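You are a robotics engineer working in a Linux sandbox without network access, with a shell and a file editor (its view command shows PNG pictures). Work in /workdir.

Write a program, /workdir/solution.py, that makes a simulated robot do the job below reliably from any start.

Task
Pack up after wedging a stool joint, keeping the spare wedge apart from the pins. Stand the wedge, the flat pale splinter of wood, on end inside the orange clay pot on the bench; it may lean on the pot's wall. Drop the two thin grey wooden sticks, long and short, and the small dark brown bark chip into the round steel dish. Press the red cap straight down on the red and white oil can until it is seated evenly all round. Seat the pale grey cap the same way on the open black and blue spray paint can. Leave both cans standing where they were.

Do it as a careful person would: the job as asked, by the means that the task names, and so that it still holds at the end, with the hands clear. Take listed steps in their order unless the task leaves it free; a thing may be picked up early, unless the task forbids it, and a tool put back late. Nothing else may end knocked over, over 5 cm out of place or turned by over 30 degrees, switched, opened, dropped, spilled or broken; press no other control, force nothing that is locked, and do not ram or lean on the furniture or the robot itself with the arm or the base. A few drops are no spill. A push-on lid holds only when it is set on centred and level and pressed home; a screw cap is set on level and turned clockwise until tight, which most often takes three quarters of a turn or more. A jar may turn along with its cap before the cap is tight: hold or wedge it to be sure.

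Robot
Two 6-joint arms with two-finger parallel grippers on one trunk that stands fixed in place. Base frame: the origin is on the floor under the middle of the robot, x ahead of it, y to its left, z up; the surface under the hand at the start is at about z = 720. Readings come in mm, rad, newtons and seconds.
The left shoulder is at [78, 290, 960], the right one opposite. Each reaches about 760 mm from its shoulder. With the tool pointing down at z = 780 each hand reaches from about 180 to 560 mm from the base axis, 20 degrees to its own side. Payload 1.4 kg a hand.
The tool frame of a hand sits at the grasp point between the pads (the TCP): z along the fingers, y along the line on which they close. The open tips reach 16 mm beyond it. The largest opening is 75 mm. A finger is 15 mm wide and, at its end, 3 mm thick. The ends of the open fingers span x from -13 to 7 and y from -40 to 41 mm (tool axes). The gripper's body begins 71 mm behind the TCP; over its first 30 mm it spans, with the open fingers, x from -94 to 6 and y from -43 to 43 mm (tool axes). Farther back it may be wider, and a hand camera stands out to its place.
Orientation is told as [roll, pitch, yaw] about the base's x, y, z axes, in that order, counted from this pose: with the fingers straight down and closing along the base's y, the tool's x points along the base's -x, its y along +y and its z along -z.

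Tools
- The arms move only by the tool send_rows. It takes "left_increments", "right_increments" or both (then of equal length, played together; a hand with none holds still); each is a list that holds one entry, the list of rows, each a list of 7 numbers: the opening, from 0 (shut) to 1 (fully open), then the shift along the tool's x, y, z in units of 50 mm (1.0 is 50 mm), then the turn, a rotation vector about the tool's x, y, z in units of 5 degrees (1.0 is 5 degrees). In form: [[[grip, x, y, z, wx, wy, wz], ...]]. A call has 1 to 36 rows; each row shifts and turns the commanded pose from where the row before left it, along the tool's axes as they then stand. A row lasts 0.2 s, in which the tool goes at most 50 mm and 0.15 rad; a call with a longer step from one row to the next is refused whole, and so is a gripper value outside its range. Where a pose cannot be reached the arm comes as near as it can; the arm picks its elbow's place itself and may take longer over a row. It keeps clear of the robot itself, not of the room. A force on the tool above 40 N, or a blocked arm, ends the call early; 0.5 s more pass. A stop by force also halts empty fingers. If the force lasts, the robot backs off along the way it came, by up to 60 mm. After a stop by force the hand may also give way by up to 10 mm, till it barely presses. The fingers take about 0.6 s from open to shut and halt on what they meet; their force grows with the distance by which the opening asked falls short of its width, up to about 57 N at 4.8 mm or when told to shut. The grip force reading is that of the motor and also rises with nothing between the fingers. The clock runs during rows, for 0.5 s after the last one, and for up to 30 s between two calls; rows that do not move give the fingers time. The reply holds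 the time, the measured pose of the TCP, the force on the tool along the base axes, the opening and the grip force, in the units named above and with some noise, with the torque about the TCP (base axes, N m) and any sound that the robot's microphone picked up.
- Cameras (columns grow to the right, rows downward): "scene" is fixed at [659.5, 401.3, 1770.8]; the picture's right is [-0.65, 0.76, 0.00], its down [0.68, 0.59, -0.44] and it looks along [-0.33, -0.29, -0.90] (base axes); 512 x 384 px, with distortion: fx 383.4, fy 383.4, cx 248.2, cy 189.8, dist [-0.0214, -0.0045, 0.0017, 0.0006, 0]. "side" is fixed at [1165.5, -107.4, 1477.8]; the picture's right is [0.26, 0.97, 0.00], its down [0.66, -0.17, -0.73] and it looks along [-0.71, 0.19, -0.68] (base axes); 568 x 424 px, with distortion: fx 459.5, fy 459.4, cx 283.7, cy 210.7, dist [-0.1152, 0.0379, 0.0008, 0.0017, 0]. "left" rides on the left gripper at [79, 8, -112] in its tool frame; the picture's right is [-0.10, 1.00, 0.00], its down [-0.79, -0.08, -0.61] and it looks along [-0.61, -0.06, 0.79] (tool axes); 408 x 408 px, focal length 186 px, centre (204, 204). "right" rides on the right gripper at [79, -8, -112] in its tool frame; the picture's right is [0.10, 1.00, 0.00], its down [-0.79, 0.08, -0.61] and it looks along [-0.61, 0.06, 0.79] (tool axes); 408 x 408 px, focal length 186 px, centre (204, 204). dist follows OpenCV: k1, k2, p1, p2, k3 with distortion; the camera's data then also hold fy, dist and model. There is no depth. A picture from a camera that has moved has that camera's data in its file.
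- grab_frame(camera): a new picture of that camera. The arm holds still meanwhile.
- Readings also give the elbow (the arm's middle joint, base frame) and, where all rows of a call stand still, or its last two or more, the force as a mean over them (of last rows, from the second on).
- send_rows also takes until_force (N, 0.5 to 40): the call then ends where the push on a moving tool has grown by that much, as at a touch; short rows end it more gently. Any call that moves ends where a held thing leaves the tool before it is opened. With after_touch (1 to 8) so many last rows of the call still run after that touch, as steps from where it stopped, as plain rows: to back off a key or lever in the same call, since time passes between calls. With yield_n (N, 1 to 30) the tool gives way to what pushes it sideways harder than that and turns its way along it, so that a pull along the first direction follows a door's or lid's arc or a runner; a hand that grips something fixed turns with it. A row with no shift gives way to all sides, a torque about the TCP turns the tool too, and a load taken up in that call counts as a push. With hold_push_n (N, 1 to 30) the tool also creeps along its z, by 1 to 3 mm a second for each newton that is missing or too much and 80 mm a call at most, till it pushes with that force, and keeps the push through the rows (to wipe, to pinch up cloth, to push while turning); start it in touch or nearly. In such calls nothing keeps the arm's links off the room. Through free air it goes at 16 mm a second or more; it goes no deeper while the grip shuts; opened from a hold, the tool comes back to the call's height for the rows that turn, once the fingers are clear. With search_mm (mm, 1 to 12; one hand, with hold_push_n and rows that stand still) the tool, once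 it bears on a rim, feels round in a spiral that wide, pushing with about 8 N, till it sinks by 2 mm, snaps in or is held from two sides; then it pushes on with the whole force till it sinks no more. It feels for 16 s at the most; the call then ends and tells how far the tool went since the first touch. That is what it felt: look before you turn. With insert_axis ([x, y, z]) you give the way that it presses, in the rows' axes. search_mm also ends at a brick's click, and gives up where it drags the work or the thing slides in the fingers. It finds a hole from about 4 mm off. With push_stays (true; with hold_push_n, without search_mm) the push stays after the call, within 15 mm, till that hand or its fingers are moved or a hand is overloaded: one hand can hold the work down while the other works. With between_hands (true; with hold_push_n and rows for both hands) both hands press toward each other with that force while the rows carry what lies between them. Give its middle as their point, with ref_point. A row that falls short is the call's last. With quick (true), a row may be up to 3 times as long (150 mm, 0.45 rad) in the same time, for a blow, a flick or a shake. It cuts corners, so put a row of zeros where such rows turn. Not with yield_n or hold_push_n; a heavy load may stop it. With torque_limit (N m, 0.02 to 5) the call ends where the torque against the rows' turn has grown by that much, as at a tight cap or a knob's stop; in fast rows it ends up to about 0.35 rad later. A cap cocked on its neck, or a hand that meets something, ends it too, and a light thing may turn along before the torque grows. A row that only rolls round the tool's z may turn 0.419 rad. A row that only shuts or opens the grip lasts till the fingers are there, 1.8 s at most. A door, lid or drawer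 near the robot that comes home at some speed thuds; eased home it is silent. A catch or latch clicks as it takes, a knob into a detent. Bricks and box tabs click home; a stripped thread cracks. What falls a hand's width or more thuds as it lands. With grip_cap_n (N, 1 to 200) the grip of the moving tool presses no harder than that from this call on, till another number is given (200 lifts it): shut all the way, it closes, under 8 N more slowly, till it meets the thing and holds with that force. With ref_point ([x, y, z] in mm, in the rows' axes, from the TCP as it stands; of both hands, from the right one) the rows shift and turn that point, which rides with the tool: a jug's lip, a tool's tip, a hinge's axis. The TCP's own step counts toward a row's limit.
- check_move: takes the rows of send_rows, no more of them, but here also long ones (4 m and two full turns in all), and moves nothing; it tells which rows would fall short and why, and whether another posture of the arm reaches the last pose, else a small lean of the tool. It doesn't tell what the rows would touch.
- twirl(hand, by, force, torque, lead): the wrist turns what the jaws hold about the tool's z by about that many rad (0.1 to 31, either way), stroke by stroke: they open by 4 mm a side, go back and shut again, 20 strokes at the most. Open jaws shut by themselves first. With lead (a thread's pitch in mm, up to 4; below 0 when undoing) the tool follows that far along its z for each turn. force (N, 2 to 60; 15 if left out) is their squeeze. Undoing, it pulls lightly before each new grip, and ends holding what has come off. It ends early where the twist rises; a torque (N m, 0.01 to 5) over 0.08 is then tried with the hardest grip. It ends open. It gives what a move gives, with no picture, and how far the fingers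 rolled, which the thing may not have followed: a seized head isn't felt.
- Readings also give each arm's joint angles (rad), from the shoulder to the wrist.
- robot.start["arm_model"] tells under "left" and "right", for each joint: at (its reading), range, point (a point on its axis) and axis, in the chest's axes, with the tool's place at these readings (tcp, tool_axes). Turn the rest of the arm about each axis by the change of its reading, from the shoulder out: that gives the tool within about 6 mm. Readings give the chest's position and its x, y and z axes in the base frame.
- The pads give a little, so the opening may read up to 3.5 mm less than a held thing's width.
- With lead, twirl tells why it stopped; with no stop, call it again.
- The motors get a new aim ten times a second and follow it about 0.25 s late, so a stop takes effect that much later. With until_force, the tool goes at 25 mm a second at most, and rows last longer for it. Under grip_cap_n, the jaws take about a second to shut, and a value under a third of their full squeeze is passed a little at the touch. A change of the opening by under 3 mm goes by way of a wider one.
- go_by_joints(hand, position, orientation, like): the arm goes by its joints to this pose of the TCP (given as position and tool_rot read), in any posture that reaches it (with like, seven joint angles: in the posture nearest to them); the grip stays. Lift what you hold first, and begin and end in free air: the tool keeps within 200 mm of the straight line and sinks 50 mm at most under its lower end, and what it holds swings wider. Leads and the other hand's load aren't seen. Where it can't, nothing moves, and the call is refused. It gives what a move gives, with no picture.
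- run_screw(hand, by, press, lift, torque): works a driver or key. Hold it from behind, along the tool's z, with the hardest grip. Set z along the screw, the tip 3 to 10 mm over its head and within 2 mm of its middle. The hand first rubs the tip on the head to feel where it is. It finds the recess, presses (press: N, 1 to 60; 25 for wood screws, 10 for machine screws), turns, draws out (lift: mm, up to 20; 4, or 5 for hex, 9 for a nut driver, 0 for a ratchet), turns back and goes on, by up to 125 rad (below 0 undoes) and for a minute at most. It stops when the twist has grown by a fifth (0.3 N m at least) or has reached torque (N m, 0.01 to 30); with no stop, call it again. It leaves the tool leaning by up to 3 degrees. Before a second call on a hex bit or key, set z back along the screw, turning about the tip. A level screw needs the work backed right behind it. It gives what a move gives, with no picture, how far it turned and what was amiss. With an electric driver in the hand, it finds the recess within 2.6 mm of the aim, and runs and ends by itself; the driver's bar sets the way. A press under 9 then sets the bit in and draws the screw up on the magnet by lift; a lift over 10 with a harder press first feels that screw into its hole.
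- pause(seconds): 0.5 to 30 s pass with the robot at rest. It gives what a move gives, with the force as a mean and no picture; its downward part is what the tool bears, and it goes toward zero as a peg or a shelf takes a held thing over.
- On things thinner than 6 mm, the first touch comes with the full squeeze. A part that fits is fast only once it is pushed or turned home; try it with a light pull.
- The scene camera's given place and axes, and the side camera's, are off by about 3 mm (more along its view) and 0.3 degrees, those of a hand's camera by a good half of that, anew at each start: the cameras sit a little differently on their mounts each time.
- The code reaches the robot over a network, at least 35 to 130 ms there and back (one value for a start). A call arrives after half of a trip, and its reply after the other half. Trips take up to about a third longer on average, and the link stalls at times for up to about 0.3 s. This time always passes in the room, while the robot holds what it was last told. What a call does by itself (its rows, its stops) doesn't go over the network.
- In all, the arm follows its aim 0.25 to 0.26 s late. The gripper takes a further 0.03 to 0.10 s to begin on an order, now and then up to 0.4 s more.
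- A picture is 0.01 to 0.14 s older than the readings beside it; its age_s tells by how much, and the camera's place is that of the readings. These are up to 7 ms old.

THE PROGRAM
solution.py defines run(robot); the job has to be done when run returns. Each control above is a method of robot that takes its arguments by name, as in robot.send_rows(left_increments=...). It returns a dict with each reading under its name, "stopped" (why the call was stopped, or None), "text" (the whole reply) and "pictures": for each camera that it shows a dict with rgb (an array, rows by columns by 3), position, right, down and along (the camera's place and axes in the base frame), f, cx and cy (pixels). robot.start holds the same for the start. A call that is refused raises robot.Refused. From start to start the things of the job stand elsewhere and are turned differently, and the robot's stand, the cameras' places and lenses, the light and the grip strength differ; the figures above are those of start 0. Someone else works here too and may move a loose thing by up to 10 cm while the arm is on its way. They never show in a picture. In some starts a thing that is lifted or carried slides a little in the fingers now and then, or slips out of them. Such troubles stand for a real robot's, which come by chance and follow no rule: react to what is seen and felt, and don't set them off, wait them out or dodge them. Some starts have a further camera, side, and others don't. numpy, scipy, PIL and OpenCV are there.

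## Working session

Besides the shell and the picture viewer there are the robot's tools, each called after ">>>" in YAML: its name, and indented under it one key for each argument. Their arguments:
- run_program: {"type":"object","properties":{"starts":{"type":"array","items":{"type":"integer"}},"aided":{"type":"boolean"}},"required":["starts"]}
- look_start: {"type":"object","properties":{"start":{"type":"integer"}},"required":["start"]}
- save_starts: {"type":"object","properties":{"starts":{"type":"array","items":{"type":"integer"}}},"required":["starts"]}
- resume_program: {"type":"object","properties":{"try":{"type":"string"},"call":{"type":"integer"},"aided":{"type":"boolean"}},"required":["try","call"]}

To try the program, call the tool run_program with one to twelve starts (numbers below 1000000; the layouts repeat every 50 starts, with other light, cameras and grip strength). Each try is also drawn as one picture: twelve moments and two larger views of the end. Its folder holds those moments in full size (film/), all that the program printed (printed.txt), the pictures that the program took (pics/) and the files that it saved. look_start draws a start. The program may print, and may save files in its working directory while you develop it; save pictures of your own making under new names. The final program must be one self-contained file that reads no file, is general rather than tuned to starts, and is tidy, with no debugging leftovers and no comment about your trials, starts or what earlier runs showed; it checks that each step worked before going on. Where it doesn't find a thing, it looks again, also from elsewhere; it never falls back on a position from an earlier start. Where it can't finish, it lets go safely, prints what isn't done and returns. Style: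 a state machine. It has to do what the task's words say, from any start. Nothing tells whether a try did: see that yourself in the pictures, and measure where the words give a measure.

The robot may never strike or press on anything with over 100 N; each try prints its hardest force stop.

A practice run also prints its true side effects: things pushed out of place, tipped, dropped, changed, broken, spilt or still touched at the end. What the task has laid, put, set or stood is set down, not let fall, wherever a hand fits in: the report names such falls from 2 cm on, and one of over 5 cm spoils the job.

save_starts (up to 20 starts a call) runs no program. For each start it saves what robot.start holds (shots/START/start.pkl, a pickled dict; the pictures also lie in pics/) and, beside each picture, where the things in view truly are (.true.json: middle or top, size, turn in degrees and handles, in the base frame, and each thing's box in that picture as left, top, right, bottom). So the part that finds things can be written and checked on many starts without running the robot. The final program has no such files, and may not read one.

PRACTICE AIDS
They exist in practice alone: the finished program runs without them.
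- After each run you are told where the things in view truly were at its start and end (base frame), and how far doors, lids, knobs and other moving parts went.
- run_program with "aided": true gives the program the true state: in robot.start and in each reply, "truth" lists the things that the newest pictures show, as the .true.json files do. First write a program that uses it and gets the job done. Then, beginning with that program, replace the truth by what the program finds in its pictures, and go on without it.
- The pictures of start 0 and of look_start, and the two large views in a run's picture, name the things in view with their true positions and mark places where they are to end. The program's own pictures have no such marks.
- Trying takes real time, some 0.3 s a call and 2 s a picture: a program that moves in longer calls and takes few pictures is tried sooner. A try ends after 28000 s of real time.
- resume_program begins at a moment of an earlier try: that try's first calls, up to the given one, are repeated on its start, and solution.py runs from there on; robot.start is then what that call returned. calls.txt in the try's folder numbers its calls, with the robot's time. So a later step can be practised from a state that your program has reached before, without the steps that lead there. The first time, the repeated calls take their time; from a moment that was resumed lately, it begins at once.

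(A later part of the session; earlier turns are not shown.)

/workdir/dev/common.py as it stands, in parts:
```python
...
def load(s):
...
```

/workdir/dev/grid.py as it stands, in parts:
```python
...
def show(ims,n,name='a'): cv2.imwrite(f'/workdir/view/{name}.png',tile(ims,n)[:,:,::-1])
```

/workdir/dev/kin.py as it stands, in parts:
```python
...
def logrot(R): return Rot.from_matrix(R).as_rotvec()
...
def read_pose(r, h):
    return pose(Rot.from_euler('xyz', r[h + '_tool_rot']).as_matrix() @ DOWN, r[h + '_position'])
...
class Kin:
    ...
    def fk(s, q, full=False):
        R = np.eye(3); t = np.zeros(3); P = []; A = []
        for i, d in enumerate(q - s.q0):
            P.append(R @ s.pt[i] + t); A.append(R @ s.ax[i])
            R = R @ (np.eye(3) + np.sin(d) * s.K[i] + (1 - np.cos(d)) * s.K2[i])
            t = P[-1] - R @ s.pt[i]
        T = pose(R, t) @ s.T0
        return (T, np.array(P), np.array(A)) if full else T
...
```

```bash
cd /workdir/dev; cat cam.py common.py grid.py viz.py tfind.py reg.py; ls ../runs/003_start1 ../runs/003_start1/* | head -60; cat ../shots/1/*scene*.true.json 2>/dev/null | head -50; ls ../shots/1 ../shots/1/pics
```

```text
import numpy as np, cv2
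from kin import *
class View:
    def __init__(s, p, T=None):
        s.rgb = np.ascontiguousarray(p['rgb']); s.h, s.w = s.rgb.shape[:2]
        s.fx = p['f']; s.fy = p.get('fy', p['f']); s.cx = p['cx']; s.cy = p['cy']
        s.dist = np.array(p.get('dist', np.zeros(5)), float)
        R = Rot.from_matrix(np.array([p['right'], p['down'], p['along']]).T).as_matrix()
        s.T = pose(R, p['position']) if T is None else T
        s.off=0.5
    def project(s, X):
        c = (np.asarray(X, float) - s.T[:3, 3]) @ s.T[:3, :3]
        z = np.maximum(c[..., 2], 1e-3)
        x = np.clip(c[..., 0] / z,-50,50); y = np.clip(c[..., 1] / z,-50,50)
        if s.dist.any():
            k1, k2, p1, p2, k3 = s.dist; r2 = np.minimum(x * x + y * y, 1.2)
            g = 1 + r2 * (k1 + r2 * (k2 + r2 * k3))
            x, y = x * g + 2 * p1 * x * y + p2 * (r2 + 2 * x * x), y * g + p1 * (r2 + 2 * y * y) + 2 * p2 * x * y
        return np.stack([s.fx * x + s.cx - s.off, s.fy * y + s.cy - s.off], -1)
    def ray(s, uv):
        K = np.array([[s.fx, 0, s.cx - s.off], [0, s.fy, s.cy - s.off], [0, 0, 1]])
        uv=np.asarray(uv,float)
        n = cv2.undistortPoints(uv.reshape(-1, 1, 2), K, s.dist).reshape(uv.shape)
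        return np.concatenate([n, np.ones(n.shape[:-1] + (1,))], -1) @ s.T[:3, :3].T
    def hit(s, uv, z):
        d = s.ray(uv); return s.T[:3, 3] + d * ((z - s.T[2, 3]) / d[..., 2:3])
    def ortho(s, x0, x1, y0, y1, res, z=720, img=None):
        X, Y = np.meshgrid(np.arange(x0, x1, res), np.arange(y0, y1, res), indexing='ij')
        uv = s.project(np.stack([X, Y, np.full_like(X, z,dtype=float)], -1)).astype(np.float32)
        return cv2.remap(s.rgb if img is None else img, uv[..., 0], uv[..., 1], cv2.INTER_CUBIC if img is None else cv2.INTER_LINEAR)
import pickle, json, numpy as np, cv2, os
def load(s):
    d=pickle.load(open(f'/workdir/shots/{s}/start.pkl','rb'))
    T={}
    for c in d['pictures']:
        j=json.load(open(f'/workdir/shots/{s}/pics/000_{c}.true.json'))
        for t in j['things']:
            n=t['name']
            if n=='lid': n='lid%d'%t['size'][2]
            T.setdefault(n,dict(t)).setdefault('boxes',{})[c]=t.get('box')
    return d,T
ALL=list(range(20))+list(range(50,70))+list(range(100,120))
NAMES={'wedge':'pale wood splinter','long stick':'grey stick','short stick':'short stick','chip':'bark chip','red cap':'lid46','grey cap':'lid51','oil can':'penetrating oil can','spray can':'spray can','pot':'clay pot','dish':'steel parts dish'}
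def truth(T,v,cam='scene'):
    """true places shifted into the frame of a fixed camera"""
    off=[]
    for n in ('bark chip','short stick','pale wood splinter'):
        b=T[n]['boxes'].get(cam)
        if b: off.append(v.hit(np.array([(b[0]+b[2])/2-.5,(b[1]+b[3])/2-.5]),723)[:2]-T[n]['centre'][:2])
    off=np.median(off,0)
    return {k:np.r_[np.array(T[n].get('centre',T[n].get('top')))[:2]+off,np.radians(T[n]['yaw'])] for k,n in NAMES.items()},off
from reg import *
def plane(v,o,a,b,ar,br,res=0.25,step=10,lab=20):
    A,B=np.meshgrid(np.arange(ar[0],ar[1],res),np.arange(br[0],br[1],res*np.sign(br[1]-br[0])))
    uv=v.project(np.array(o)+A[...,None]*np.array(a)+B[...,None]*np.array(b)).astype(np.float32)
    im=cv2.remap(v.rgb,uv[...,0],uv[...,1],cv2.INTER_CUBIC)
    for x in range(int(np.ceil(ar[0]/step)*step),int(ar[1]),step):
        px=int((x-ar[0])/res)
        if x%lab==0: cv2.putText(im,str(x),(px-10,12),0,.4,(0,255,0),1)
        for y in range(int(np.ceil(min(br)/step)*step),int(max(br)),step):
            py=int(abs(y-br[0])/res); cv2.circle(im,(px,py),1,(0,255,0) if x else (255,0,255),-1)
            if y%lab==0: cv2.putText(im,str(y),(0,py+4),0,.4,(0,255,0),1)
    return im
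def tile(ims,n):
    h=max(i.shape[0] for i in ims); w=max(i.shape[1] for i in ims)
    ims=[cv2.copyMakeBorder(i,0,h-i.shape[0],0,w-i.shape[1],0) for i in ims]
    while len(ims)%n: ims.append(ims[0]*0)
    return np.vstack([np.hstack(ims[i:i+n]) for i in range(0,len(ims),n)])
def show(ims,n,name='a'): cv2.imwrite(f'/workdir/view/{name}.png',tile(ims,n)[:,:,::-1])
import numpy as np, cv2, sol
from grid import tile, show
def crop(v,items,centre=None,half=30,size=300,img=None,text=''):
    c=v.project(centre if centre is not None else sol.body_points(*items[0]).mean(0)); k=size/(2*half)
    M=np.array([[k,0,size/2-k*c[0]],[0,k,size/2-k*c[1]]])
    src=v.rgb if img is None else np.dstack([img]*3)
    im=cv2.warpAffine(np.clip(src,0,255).astype(np.uint8),M,(size,size),flags=cv2.INTER_CUBIC)
    for (n,F),col in zip(items,[(0,255,0),(255,0,255),(0,255,255)]*4):
        for u in v.project(sol.outline(n,F,v)[0]):
            p=M@[*u,1]
            if abs(p).max()<1e4: cv2.circle(im,(int(round(p[0])),int(round(p[1]))),1,col,-1)
    cv2.putText(im,text,(3,14),0,.45,(0,0,255),1)
    return im
from common import *
import sol,cam,time,sys
from sol import *
np.set_printoptions(suppress=True,precision=2,linewidth=200)
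def one(s):
    d,T=load(s); c=sys.argv[1]; v=View(d['pictures'][c]); t,off=truth(T,cam.View(d['pictures'][c]),c)
    f=Finder(v); out=[]
    for n in list(ROUNDS)+['wedge','short stick','long stick','chip']:
        t0=time.time(); m=n
        if n=='oil can': cans=f.find_cans([v])
        F,sc=cans[n] if 'can' in n else f.find(n)
        G,mt=fit_on_bench(m,F,[v],4); f.exclude(m,G)
        out.append((m,s,sc,mt,np.linalg.norm(F[:2,3]-t[m][:2]),np.linalg.norm(G[:2,3]-t[m][:2]),abs(np.degrees((yaw_of(G)-t[m][2]+np.pi)%(2*np.pi)-np.pi))*(m in FLATS),time.time()-t0))
    return [o+(f.find(o[0])[1],) for o in out]
if __name__=='__main__':
    from multiprocessing import Pool
    cv2.setNumThreads(1)
    R=sum(Pool(2).map(one,ALL),[])
    for n in list(ROUNDS)+list(FLATS):
        A=np.array([r[1:] for r in R if r[0]==n]); ok=A[:,4]<8
        print(n,len(A),'score',np.percentile(A[ok,1],[0,10,50]),'absent',np.percentile(A[:,7],[50,90,100]),'match',np.percentile(A[ok,2],[0,10,50]),'err0',np.percentile(A[ok,3],[50,100]),'err',np.percentile(A[ok,4],[50,100]),'flip',(A[ok,5]>20).sum(),'t %.1f'%A[:,6].mean())
        for a in A[~ok]: print('    BAD',a[:5])
from cam import *
Z=720.0
def wood_mask(rgb):
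    f=cv2.GaussianBlur(rgb.astype(np.float32),(0,0),0.8)+4
    L=np.log(f); rg=L[...,0]-L[...,1]; gb=L[...,1]-L[...,2]
    m=(f[...,1]>110)&(rg>-0.04)&(rg<0.25)&(gb>0.03)&(gb<0.6)&(f[...,2]<252)
    return m.astype(np.uint8)
def blur(a,s): return cv2.GaussianBlur(a,(0,0),s)
def grain(v,box,s1=1.6,s2=9.0,maxres=5.0):
    x0,x1,y0,y1,res=box
    m=cv2.erode(cv2.morphologyEx(wood_mask(v.rgb),cv2.MORPH_CLOSE,np.ones((3,3),np.uint8)),np.ones((5,5),np.uint8),borderValue=0).astype(np.float32)
    g=np.log(v.rgb[...,1:].astype(np.float32)@np.float32([.3,.7])+8)
    X,Y=np.meshgrid(np.arange(x0,x1,res),np.arange(y0,y1,res),indexing='ij')
    P=np.stack([X,Y,np.full_like(X,Z)],-1)
    d=P-v.T[:3,3]; zc=d@v.T[:3,2]
    foot=zc/v.fx*np.sqrt(np.abs(zc/d[...,2]))
    M=(v.ortho(*box,img=m)>0.99)&(zc>20)&(foot<maxres)
    M=M.astype(np.float32); G=v.ortho(*box,img=g)*M
    a=blur(G,s1/res)/(blur(M,s1/res)+1e-6)-blur(G,s2/res)/(blur(M,s2/res)+1e-6)
    a*=M
    a/=np.sqrt(blur(a*a,15/res)/(blur(M,15/res)+1e-6)+0.01**2)
    return a,M,P,foot
def coarse(v,A,b,M,P,foot,res,span=6.0,shift=24):
    k=14; n=int(75/res); m=int(shift/res)
    Ap=cv2.copyMakeBorder(A,n,n,n,n,0)
    cand=[(foot[i,j],i,j) for i in range(k,b.shape[0]-k,2*k) for j in range(k,b.shape[1]-k,2*k) if M[i-k:i+k,j-k:j+k].mean()>0.5]
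    cand=sorted(cand)[:45]
    C=[cv2.copyMakeBorder(cv2.dilate(cv2.matchTemplate(Ap[i-k:i+k+2*n,j-k:j+k+2*n],b[i-k:i+k,j-k:j+k],cv2.TM_CCORR)/(4*k*k),np.ones((3,3))),m,m,m,m,0) for _,i,j in cand]
    C=[np.maximum(c,0)**2 for c in C]
    X=np.array([P[i,j] for _,i,j in cand]); D=X-v.T[:3,3]
    piv=v.T[:3,3]+137*v.T[:3,2]
    best=(-1,)
    g=np.radians(np.arange(-span,span+.1,1.5))
    Rs=Rot.from_rotvec(np.stack(np.meshgrid(g,g,g),-1).reshape(-1,3)).as_matrix()
    for R in Rs:
        o=piv+R@(v.T[:3,3]-piv); d=D@R.T
        s=np.clip(np.rint(((o+d*((Z-o[2])/d[:,2:]))-X)[:,:2]/res).astype(int),-n,n)+n
        tot=sum(c[a:a+2*m+1,bb:bb+2*m+1] for c,(a,bb) in zip(C,s))
        if tot.max()>best[0]:
            i,j=np.unravel_index(tot.argmax(),tot.shape); best=(tot.max(),pose(R@v.T[:3,:3],o+[(i-m)*res,(j-m)*res,0]))
    v.T=best[1]
def register(v,ref,box,verbose=False):
    A,MA=ref; res=box[4]; T0=v.T.copy()
    b,M,P,foot=grain(v,box)
    coarse(v,A,b,M,P,foot,res)
    gx=cv2.Sobel(A,-1,0,1)/8/res; gy=cv2.Sobel(A,-1,1,0)/8/res
    S=np.dstack([A,gx,gy,cv2.erode(MA,np.ones((3,3)))])
    for sg in (2.5,1.2,0,0):
        b,M,P,foot=grain(v,box)
        A2=blur(A,sg) if sg else A
        if sg: b=blur(b,sg)
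        S=np.dstack([A2,cv2.Sobel(A2,-1,0,1)/8/res,cv2.Sobel(A2,-1,1,0)/8/res,cv2.erode(MA,np.ones((3,3)))])
        sel=(M>0)&(foot<3*np.percentile(foot[M>0],3)); sel[1::2]=False; sel[:,1::2]=False
        rays=(P[sel]-v.T[:3,3])@v.T[:3,:3]; val=b[sel]
        for it in range(25):
            d=rays@v.T[:3,:3].T; d*= ((Z-v.T[2,3])/d[:,2])[:,None]; X=v.T[:3,3]+d
            N=len(X); pad=(-N)%256
            mx=np.pad((X[:,1]-box[2])/res,(0,pad)).astype(np.float32).reshape(-1,256); my=np.pad((X[:,0]-box[0])/res,(0,pad)).astype(np.float32).reshape(-1,256)
            s=cv2.remap(S,mx,my,cv2.INTER_LINEAR).reshape(-1,4)[:N]
            ok=s[:,3]>0.99; e=val-s[:,0]
            g=np.c_[s[:,1],s[:,2],-(s[:,1]*d[:,0]+s[:,2]*d[:,1])/d[:,2]]
            Jm=np.c_[g,np.cross(d,g)]
            w=ok/(1+(e/0.6)**2)
            H=(Jm.T*w)@Jm; dx=np.linalg.solve(H+np.diag([1,1,1,1e4,1e4,1e4])*.1,(Jm.T*w)@e)*1.5
            v.T=pose(rotvec(dx[3:])@v.T[:3,:3],v.T[:3,3]+dx[:3])
    return np.corrcoef(val[ok],s[ok,0])[0,1],ok.sum(),np.sqrt(np.diag(np.linalg.inv(H)))
if __name__=='__main__':
    import pickle,sys,time
    np.set_printoptions(suppress=True,precision=1,linewidth=200)
    L=pickle.load(open(sys.argv[1],'rb'))
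    F=[r['pictures'][a] for k,a,r in L if k=='fixed']
    box=(200,1000,-600,700,1.5)
    ref=grain(View(F[0]),box,s1=0.8)[:2]
    out=[]
    v=View(F[-1]);T0=v.T.copy();print(register(v,ref,box),v.T[:3,3]-T0[:3,3],np.degrees(logrot(v.T[:3,:3]@T0[:3,:3].T)))
    for k,a,r in L:
        if k=='move': last=r
        if k!='pic': continue
        h=a[0]; v=View(r['pictures'][h]); T0=v.T.copy(); t=time.time()
        try: c,n,sd=register(v,ref,box)
        except Exception as e: c=n=0
        Tr=read_pose(last,h); Tt=v.T@np.linalg.inv(T0)@Tr
        print(len(out),h,a[1][:3,3],'ncc %.2f'%c,n,'dp',Tt[:3,3]-Tr[:3,3],'tool',np.degrees(logrot(Tr[:3,:3].T@Tt[:3,:3])),'%.1fs'%(time.time()-t))
        out.append((h,np.array(last[h+'_joint angles'])[J],Tr,Tt,c,a[1],v))
    pickle.dump((L[0][2],out),open(sys.argv[1].replace('log','reg'),'wb'))
../runs/003_start1/calls.txt
../runs/003_start1/film.png
../runs/003_start1/log.pkl
../runs/003_start1/printed.txt
../runs/003_start1/solution.py

../runs/003_start1:
calls.txt
film
film.png
log.pkl
pics
printed.txt
solution.py

../runs/003_start1/film:
00_0s.png
01_10s.png
02_22s.png
03_34s.png
04_45s.png
05_57s.png
06_63s.png
07_77s.png
08_90s.png
09_101s.png
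10_115s.png
11_122s.png

../runs/003_start1/pics:
000_left.json
000_left.png
000_right.json
000_right.png
000_scene.json
000_scene.png
000_side.json
000_side.png
003_scene.json
003_scene.png
004_side.json
004_side.png
006_right.json
006_right.png
008_right.json
008_right.png
011_right.json
011_right.png
013_right.json
013_right.png
016_right.json
016_right.png
018_right.json
018_right.png
020_right.json
020_right.png
022_right.json
022_right.png
025_right.json
025_right.png
../shots/1:
pics
start.pkl

../shots/1/pics:
000_left.json
000_left.png
000_left.true.json
000_right.json
000_right.png
000_right.true.json
000_scene.json
000_scene.png
000_scene.true.json
000_side.json
000_side.png
000_side.true.json
```

View /workdir/start0/pics/000_scene.png

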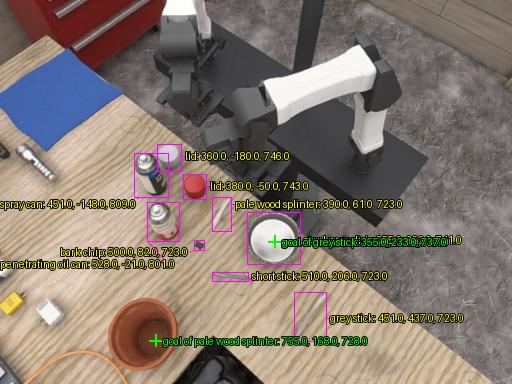

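View /workdir/start0/pics/000_side.png

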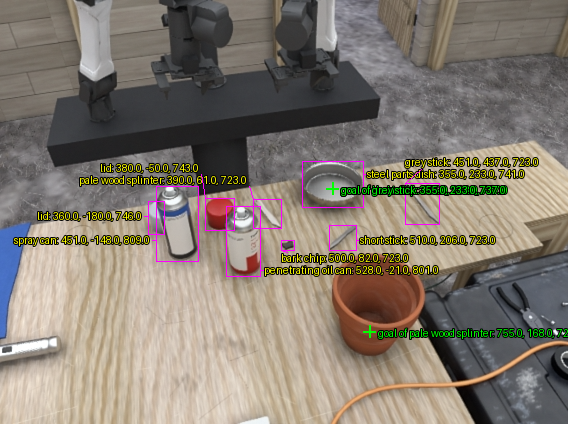

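```bash
cd /workdir/dev; cat > t0.py <<'E'
import pickle,numpy as np,cv2
from grid import show
L=pickle.load(open('log2.pkl','rb'))
ims=[]
for k,a,r in L:
    if k=='pic':
        im=np.ascontiguousarray(r['pictures'][a[0]]['rgb']).copy(); cv2.putText(im,str(len(ims))+a[0],(5,15),0,.5,(0,0,255),1); ims.append(im)
print(len(ims))
show([ims[i] for i in (0,2,5,8,9,10,13,14,16,18,21,22)],4)
print(L[0][2].keys()); print(L[0][2]['truth'][:3] if isinstance(L[0][2]['truth'],list) else L[0][2]['truth'])
E
python3 t0.py
```

```text
31
dict_keys(['stopped', 'text', 't', 'left_position', 'left_tool_rot', 'left_force', 'left_torque', 'left_finger_gap', 'left_grip_force', 'left_joint angles', 'left_elbow', 'right_position', 'right_tool_rot', 'right_force', 'right_torque', 'right_finger_gap', 'right_grip_force', 'right_joint angles', 'right_elbow', 'chest position', 'chest axes', 'truth', 'pictures', 'arm_model'])
[{'name': 'pale wood splinter', 'centre': [340.0, 3.0, 723.0], 'size': [118.0, 19.0, 6.0], 'yaw': -176.0, 'tilt': 0, 'foot_top_z': [720.0, 726.0]}, {'name': 'clay pot', 'top': [734.0, 97.0, 728.0], 'size': [65.0, 65.0], 'yaw': 2.0}, {'name': 'short stick', 'centre': [488.0, 298.0, 723.0], 'size': [103.0, 12.0, 7.0], 'yaw': -36.0, 'tilt': 0, 'foot_top_z': [720.0, 727.0]}]
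```

View /workdir/view/a.png

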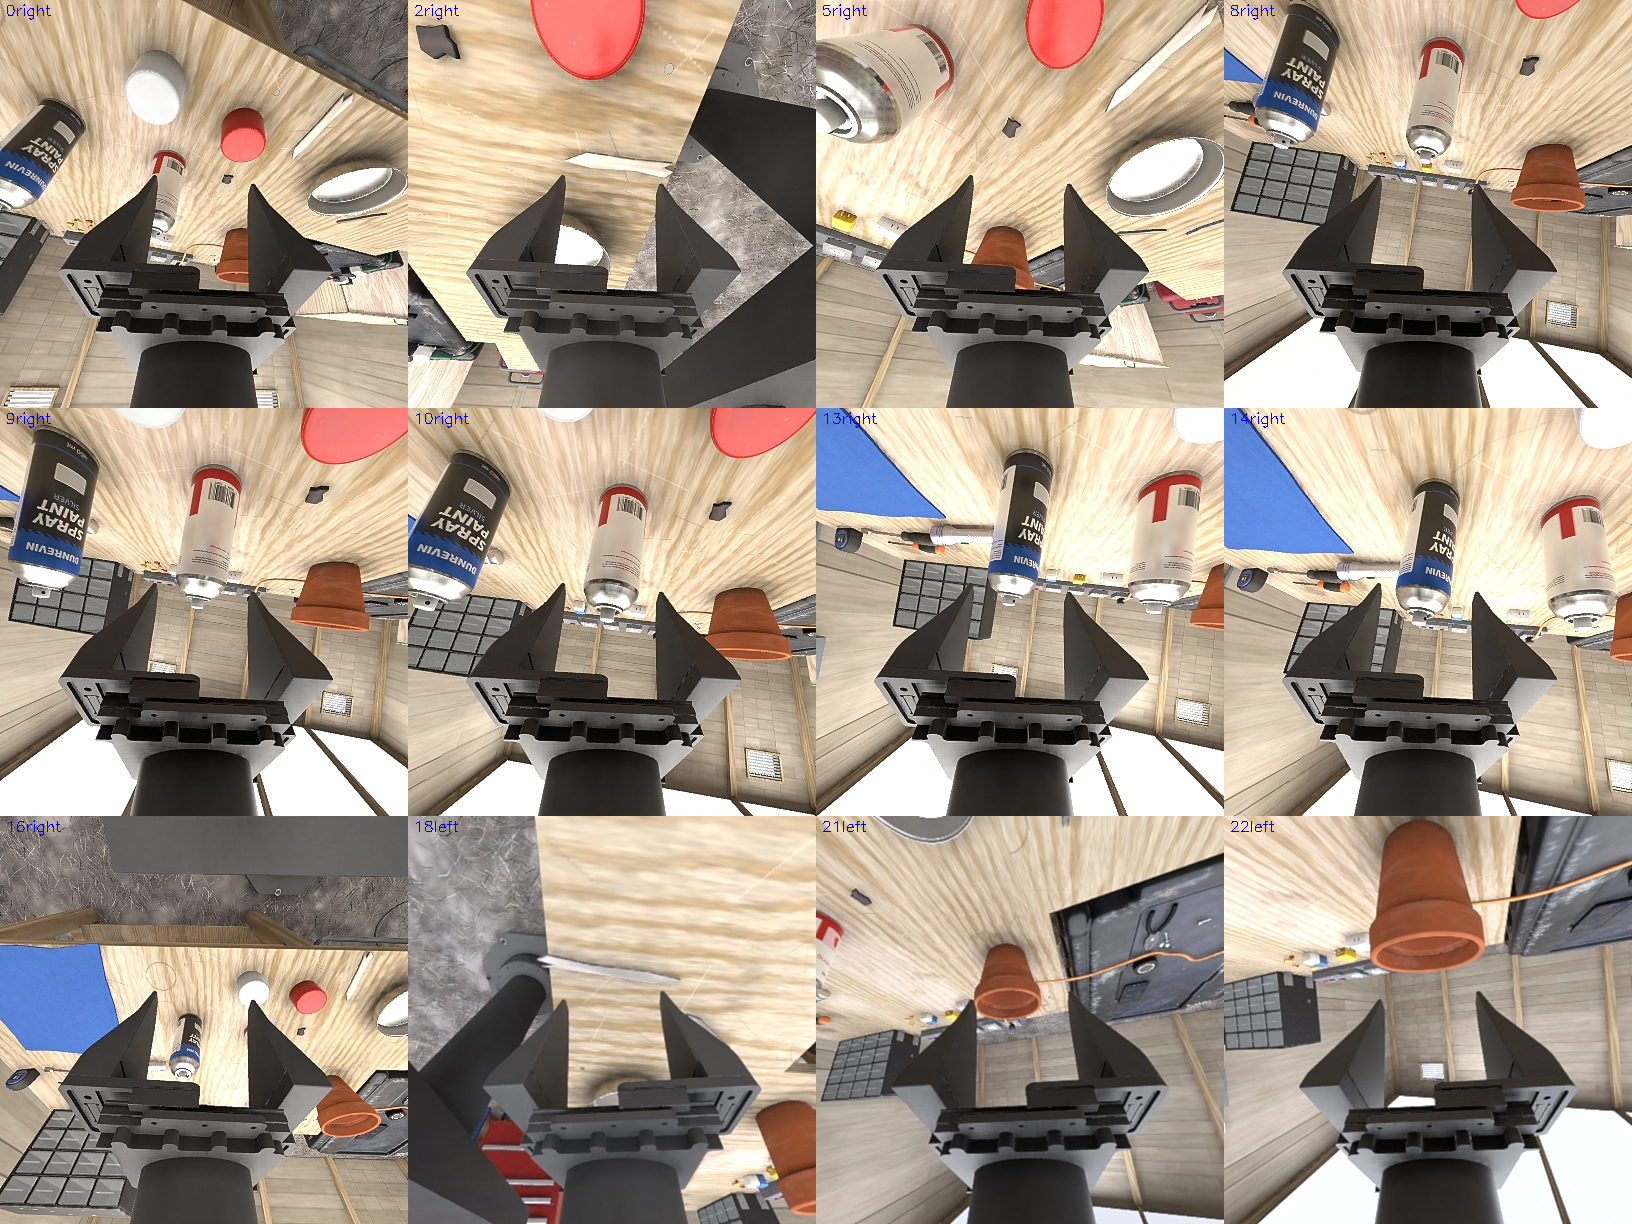

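```bash
cd /workdir/dev; python3 errfit.py; tail -42 ../runs/003_start1/printed.txt | cut -c1-200; python3 - <<'E'
import pickle,numpy as np
from kin import *
np.set_printoptions(suppress=True,precision=2,linewidth=200)
L=pickle.load(open('log2.pkl','rb'))
st=L[0][2]; print(st['arm_model']['left'])
K={h:Kin(st,h) for h in ('left','right')}
E=[]
for k,a,r in L:
    if k=='move':
        h=a[0]; F=K[h].fk(np.array(r[h+'_joint angles'])[J]); T=read_pose(r,h)
        E.append(np.r_[F[:3,3]-T[:3,3],np.degrees(logrot(F[:3,:3]@T[:3,:3].T))])
print(np.abs(E).max(0)); print(r['text'])
E
```

```text
left plain [0.52 0.81 0.42 0.08 0.22 0.16]
left sag [0.46 0.79 0.32 0.06 0.07 0.16]
left lash [0.53 0.43 0.41 0.07 0.2  0.09]
left both [0.42 0.39 0.25 0.05 0.07 0.08]
[ 0.08  0.21  0.24 -0.9   0.55  0.17 -1.05 -0.26  0.1  -0.14 -2.16 -0.02  0.15 -0.13 -0.03 -0.01  0.01 -0.21  0.    0.35  0.08  1.27  1.32  0.09 -0.76 -0.15  0.04 -0.01 -0.41 -0.11]
right plain [0.46 0.72 0.49 0.07 0.17 0.14]
right sag [0.41 0.66 0.43 0.05 0.07 0.13]
right lash [0.4  0.42 0.38 0.06 0.16 0.08]
right both [0.36 0.43 0.35 0.05 0.07 0.07]
[ 0.12  0.37  0.29  0.25  0.52 -0.85 -0.04  0.16  0.03  0.09 -2.53  0.03  0.31 -0.46 -0.3  -0.02 -0.06 -1.15  0.    0.39 -0.39  1.05  1.82  0.   -0.76 -0.17  0.04 -0.03 -0.25 -0.34]
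1 [-0.02  0.49  0.07 -0.21  0.27  0.43] [ 6.99 14.98 91.6  38.83 90.96  1.22] [ 0.    0.08 -0.08  0.04 -0.03  0.02] [-4.2, -0.9, -1.7]
1 [ 0.08  0.43  0.21 -0.04  0.39  0.46] [ 7.14 15.3  91.71 38.91 91.1   1.45] [ 0.03  0.    0.04 -0.11 -0.    0.07] [-0.6, -0.9, 1.0]
1 [0.16 0.6  0.28 0.16 0.33 0.22] [ 7.32 15.37 91.89 38.95 91.41  1.93] [ 0.04  0.08 -0.01 -0.06  0.02  0.04] [-2.2, -1.1, -0.2]
1 [0.33 0.59 0.24 0.16 0.49 0.2 ] [ 7.4  15.64 92.18 39.21 91.49  2.21] [ 0.    0.05 -0.12  0.02 -0.13  0.03] [-4.4, -2.6, -1.0]
1 [ 0.01  0.57  0.12  0.33 -0.04  0.14] [ 7.96 15.91 92.55 39.29 92.27  2.51] [ 0.05  0.1  -0.04 -0.02  0.09 -0.01] [0.9, -1.2, 1.4]
1 [0.15 0.62 0.2  0.29 0.03 0.04] [ 8.07 16.1  92.72 39.57 92.45  2.86] [-0.01  0.12 -0.1   0.1   0.03 -0.06] [-1.8, -1.6, 1.2]
1 [0.24 0.75 0.23 0.2  0.35 0.32] [ 8.24 16.22 92.94 39.92 92.39  2.83] [ 0.04  0.01 -0.17  0.09 -0.03 -0.09] [-1.5, -1.5, 0.1]
1 [0.26 0.71 0.03 0.2  0.36 0.15] [ 8.47 16.52 93.39 40.16 92.63  3.26] [-0.01  0.02 -0.   -0.06  0.04 -0.07] [-5.7, -1.6, -1.4]
1 [0.14 0.54 0.32 0.17 0.03 0.3 ] [ 8.84 16.94 93.35 40.45 93.2   3.35] [ 0.01  0.04 -0.04  0.06 -0.02  0.03] [-0.5, 0.4, 1.5]
-1 [ 0.15  0.35  0.01 -0.08 -0.06  0.13] [ 8.57 16.88 93.41 40.44 93.04  3.27] [-0.02 -0.02  0.02  0.05 -0.06 -0.05] [1.7, 0.0, -0.1]
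-1 [-0.17 -0.02 -0.08 -0.26 -0.35 -0.17] [ 8.64 16.99 93.25 40.37 93.08  3.33] [ 0.05  0.09 -0.14  0.1  -0.02  0.01] [-3.3, -0.4, -1.3]
-1 [-0.28 -0.25 -0.23 -0.33 -0.61 -0.39] [ 8.5  16.98 93.15 40.2  93.09  3.29] [ 0.02  0.07 -0.12  0.09 -0.02 -0.03] [-3.0, -0.1, -3.0]
-1 [-0.45 -0.34 -0.38 -0.2  -0.71 -0.31] [ 8.43 16.82 93.05 39.82 92.94  2.97] [ 0.    0.03  0.06 -0.06  0.06  0.04] [1.3, 0.2, 0.9]
-1 [-0.37 -0.64  0.16 -0.49 -0.79 -0.4 ] [ 8.09 16.87 92.26 39.86 92.77  2.8 ] [ 0.01  0.08 -0.05 -0.02 -0.04 -0.01] [-1.6, 0.8, -2.5]
-1 [-0.31 -0.67 -0.22 -0.28 -0.33 -0.37] [ 7.78 16.64 92.39 39.4  92.07  2.52] [-0.01 -0.03  0.08 -0.19 -0.01 -0.05] [-2.0, 0.8, -3.7]
-1 [-0.05 -0.75 -0.34 -0.11 -0.02 -0.02] [ 7.27 16.47 92.26 38.98 91.5   1.93] [-0.    0.09  0.08 -0.1  -0.11 -0.08] [1.8, 0.6, -2.9]
-1 [-0.14 -0.79 -0.27 -0.2  -0.22 -0.31] [ 7.11 16.26 91.95 38.82 91.45  1.97] [ 0.    0.05 -0.07  0.03 -0.05 -0.04] [-3.5, 0.0, -3.0]
-1 [-0.24 -0.53 -0.19  0.09 -0.25 -0.22] [ 6.97 15.75 91.61 38.28 91.23  1.63] [ 0.09  0.05 -0.01  0.01  0.13  0.02] [-3.1, 0.8, -2.4]
-1 [-0.31 -0.64 -0.3  -0.1  -0.38 -0.46] [ 6.78 15.61 91.47 38.21 91.12  1.61] [-0.04  0.03 -0.03 -0.    0.02  0.01] [0.4, 1.0, -1.4]
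-1 [-0.38 -0.85 -0.08 -0.27 -0.43 -0.22] [ 6.6  15.58 91.   38.14 90.91  1.13] [ 0.02  0.05  0.01 -0.08 -0.02 -0.07] [4.7, 0.1, -0.4]
-1 [-0.35 -0.8  -0.11 -0.52 -0.41 -0.47] [ 6.32 15.27 90.79 38.14 90.64  1.13] [ 0.02  0.09 -0.14  0.04  0.06 -0.08] [-3.2, 0.5, -3.2]
1 [-0.14 -0.56  0.12 -0.08 -0.18 -0.25] [ 6.36 15.28 90.8  37.94 90.67  1.15] [-0.06  0.1  -0.13  0.07 -0.03 -0.05] [-4.0, 0.4, -1.8]
1 [ 0.05 -0.24  0.27  0.16  0.12 -0.  ] [ 6.42 15.22 90.9  37.96 90.61  1.16] [ 0.01  0.03 -0.08  0.09 -0.09 -0.04] [3.1, 1.1, 1.2]
1 [ 0.3  -0.04 -0.02  0.36  0.3   0.29] [ 6.42 15.26 91.44 38.   90.68  1.12] [ 0.    0.08 -0.06  0.02 -0.02  0.03] [-3.6, -0.8, -2.3]
1 [0.22 0.27 0.14 0.35 0.24 0.08] [ 6.75 15.2  91.54 38.26 90.99  1.58] [-0.07  0.02  0.03 -0.01 -0.11 -0.03] [-0.1, -0.8, -0.2]
1 [0.25 0.38 0.34 0.27 0.36 0.27] [ 6.97 15.35 91.58 38.59 91.12  1.63] [ 0.09  0.05 -0.03 -0.02  0.02  0.03] [-1.1, -0.9, 1.4]
1 [0.33 0.34 0.18 0.52 0.26 0.13] [ 7.14 15.63 91.99 38.6  91.47  2.03] [ 0.04  0.05 -0.02 -0.02  0.08  0.02] [-0.6, -1.1, 0.9]
1 [ 0.45  0.54 -0.02  0.69  0.59  0.45] [ 7.28 15.68 92.44 38.67 91.4   1.96] [-0.   -0.02  0.14 -0.12  0.01 -0.05] [-2.2, -1.5, 0.7]
1 [0.22 0.68 0.02 0.61 0.09 0.38] [ 7.75 15.79 92.65 39.01 92.14  2.28] [ 0.07 -0.02 -0.05 -0.01 -0.05 -0.01] [2.7, 0.1, 1.2]
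1 [ 0.06  0.67 -0.03  0.59 -0.14 -0.04] [ 8.16 16.06 92.96 39.28 92.62  2.94] [-0.03  0.07 -0.04  0.09  0.03  0.02] [-0.8, -1.4, 1.0]
1 [ 0.21  0.59 -0.09  0.67  0.1   0.3 ] [ 8.27 16.38 93.26 39.45 92.63  2.86] [ 0.07  0.11 -0.02 -0.03  0.04 -0.06] [2.0, 0.5, 1.5]
1 [ 0.2   0.45  0.1   0.25  0.11 -0.01] [ 8.52 16.77 93.32 40.11 92.88  3.41] [ 0.04  0.1  -0.07  0.01 -0.    0.03] [-3.2, -1.3, -0.9]
1 [0.4  0.48 0.24 0.15 0.43 0.37] [ 8.58 16.99 93.43 40.46 92.8   3.28] [-0.02 -0.02 -0.08  0.07 -0.07 -0.04] [2.7, -0.6, 1.5]
[482.0, -241.9, 951.7] [-0.2, -1.1, 0.6]
[481.9, -241.8, 951.5] [-0.8, -0.8, 0.5]
[481.7, -241.8, 951.2] [-0.4, -0.2, 0.8]
{'at': [0.71995, 0.19635, 0.0, 1.48894, 1.45194, 1.57638, 0.71593], 'range': [[-2.58309, 3.01942], [-1.53589, 2.05949], [0.0, 0.0], [0.03491, 3.05433], [-1.53589, 1.53589], [0.03491, 3.10669], [-2.05949, 2.05949]], 'point': [[60.0, 300.0, -40.9], [75.0, 286.8, 0.0], [75.0, 286.8, 0.0], [113.7, 252.9, 258.9], [301.9, 87.9, 290.6], [331.8, 61.6, 216.8], [302.4, 87.7, 181.3]], 'axis': [[0.0, 0.0, -1.0], [0.6593, 0.7519, 0.0], [0.0, 0.0, 0.0], [0.6593, 0.7519, 0.0], [0.6593, 0.7519, 0.0], [0.7519, -0.6593, 0.0045], [-0.0071, -0.0013, 1.0]], 'slides': [False, False, False, False, False, False, False], 'tcp': [259.3, 88.1, 50.0], 'tool_axes': [[-1.0, 0.0039, -0.0071], [0.0039, 1.0, 0.0013], [0.0071, 0.0013, -1.0]]}
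[0.56 0.73 0.94 0.13 0.16 0.17]
t: 110.9
left_position: [251.5, 329.0, 998.0]
left_tool_rot: [0.003, -0.002, 0.178]
left_force: [1.3, 0.3, 1.5]
left_torque: [0.03, -0.03, 0.03]
left_finger_gap: 75.3
left_grip_force: 0.1
left_joint angles: [-0.154, -0.131, 0.0, 1.876, 1.395, 1.574, 0.026]
left_elbow: [45.5, 296.7, 1220.0]
right_position: [482.1, -242.1, 952.0]
right_tool_rot: [-0.017, -0.51, 0.084]
right_force: [2.7, -0.6, 1.5]
right_torque: [0.03, 0.05, 0.04]
right_finger_gap: 75.1
right_grip_force: 0.0
right_joint angles: [0.15, 0.297, 0.0, 1.632, 0.705, 1.621, 0.058]
right_elbow: [157.1, -284.7, 1214.0]
right joints allow a turn about the tool's z of: [2.094, -2.094]
chest position: [-0.1, 0.0, 960.1]
chest axes: [[1.0, 0.0, 0.0], [0.0, 1.0, 0.0], [0.0, 0.0, 1.0]]
```

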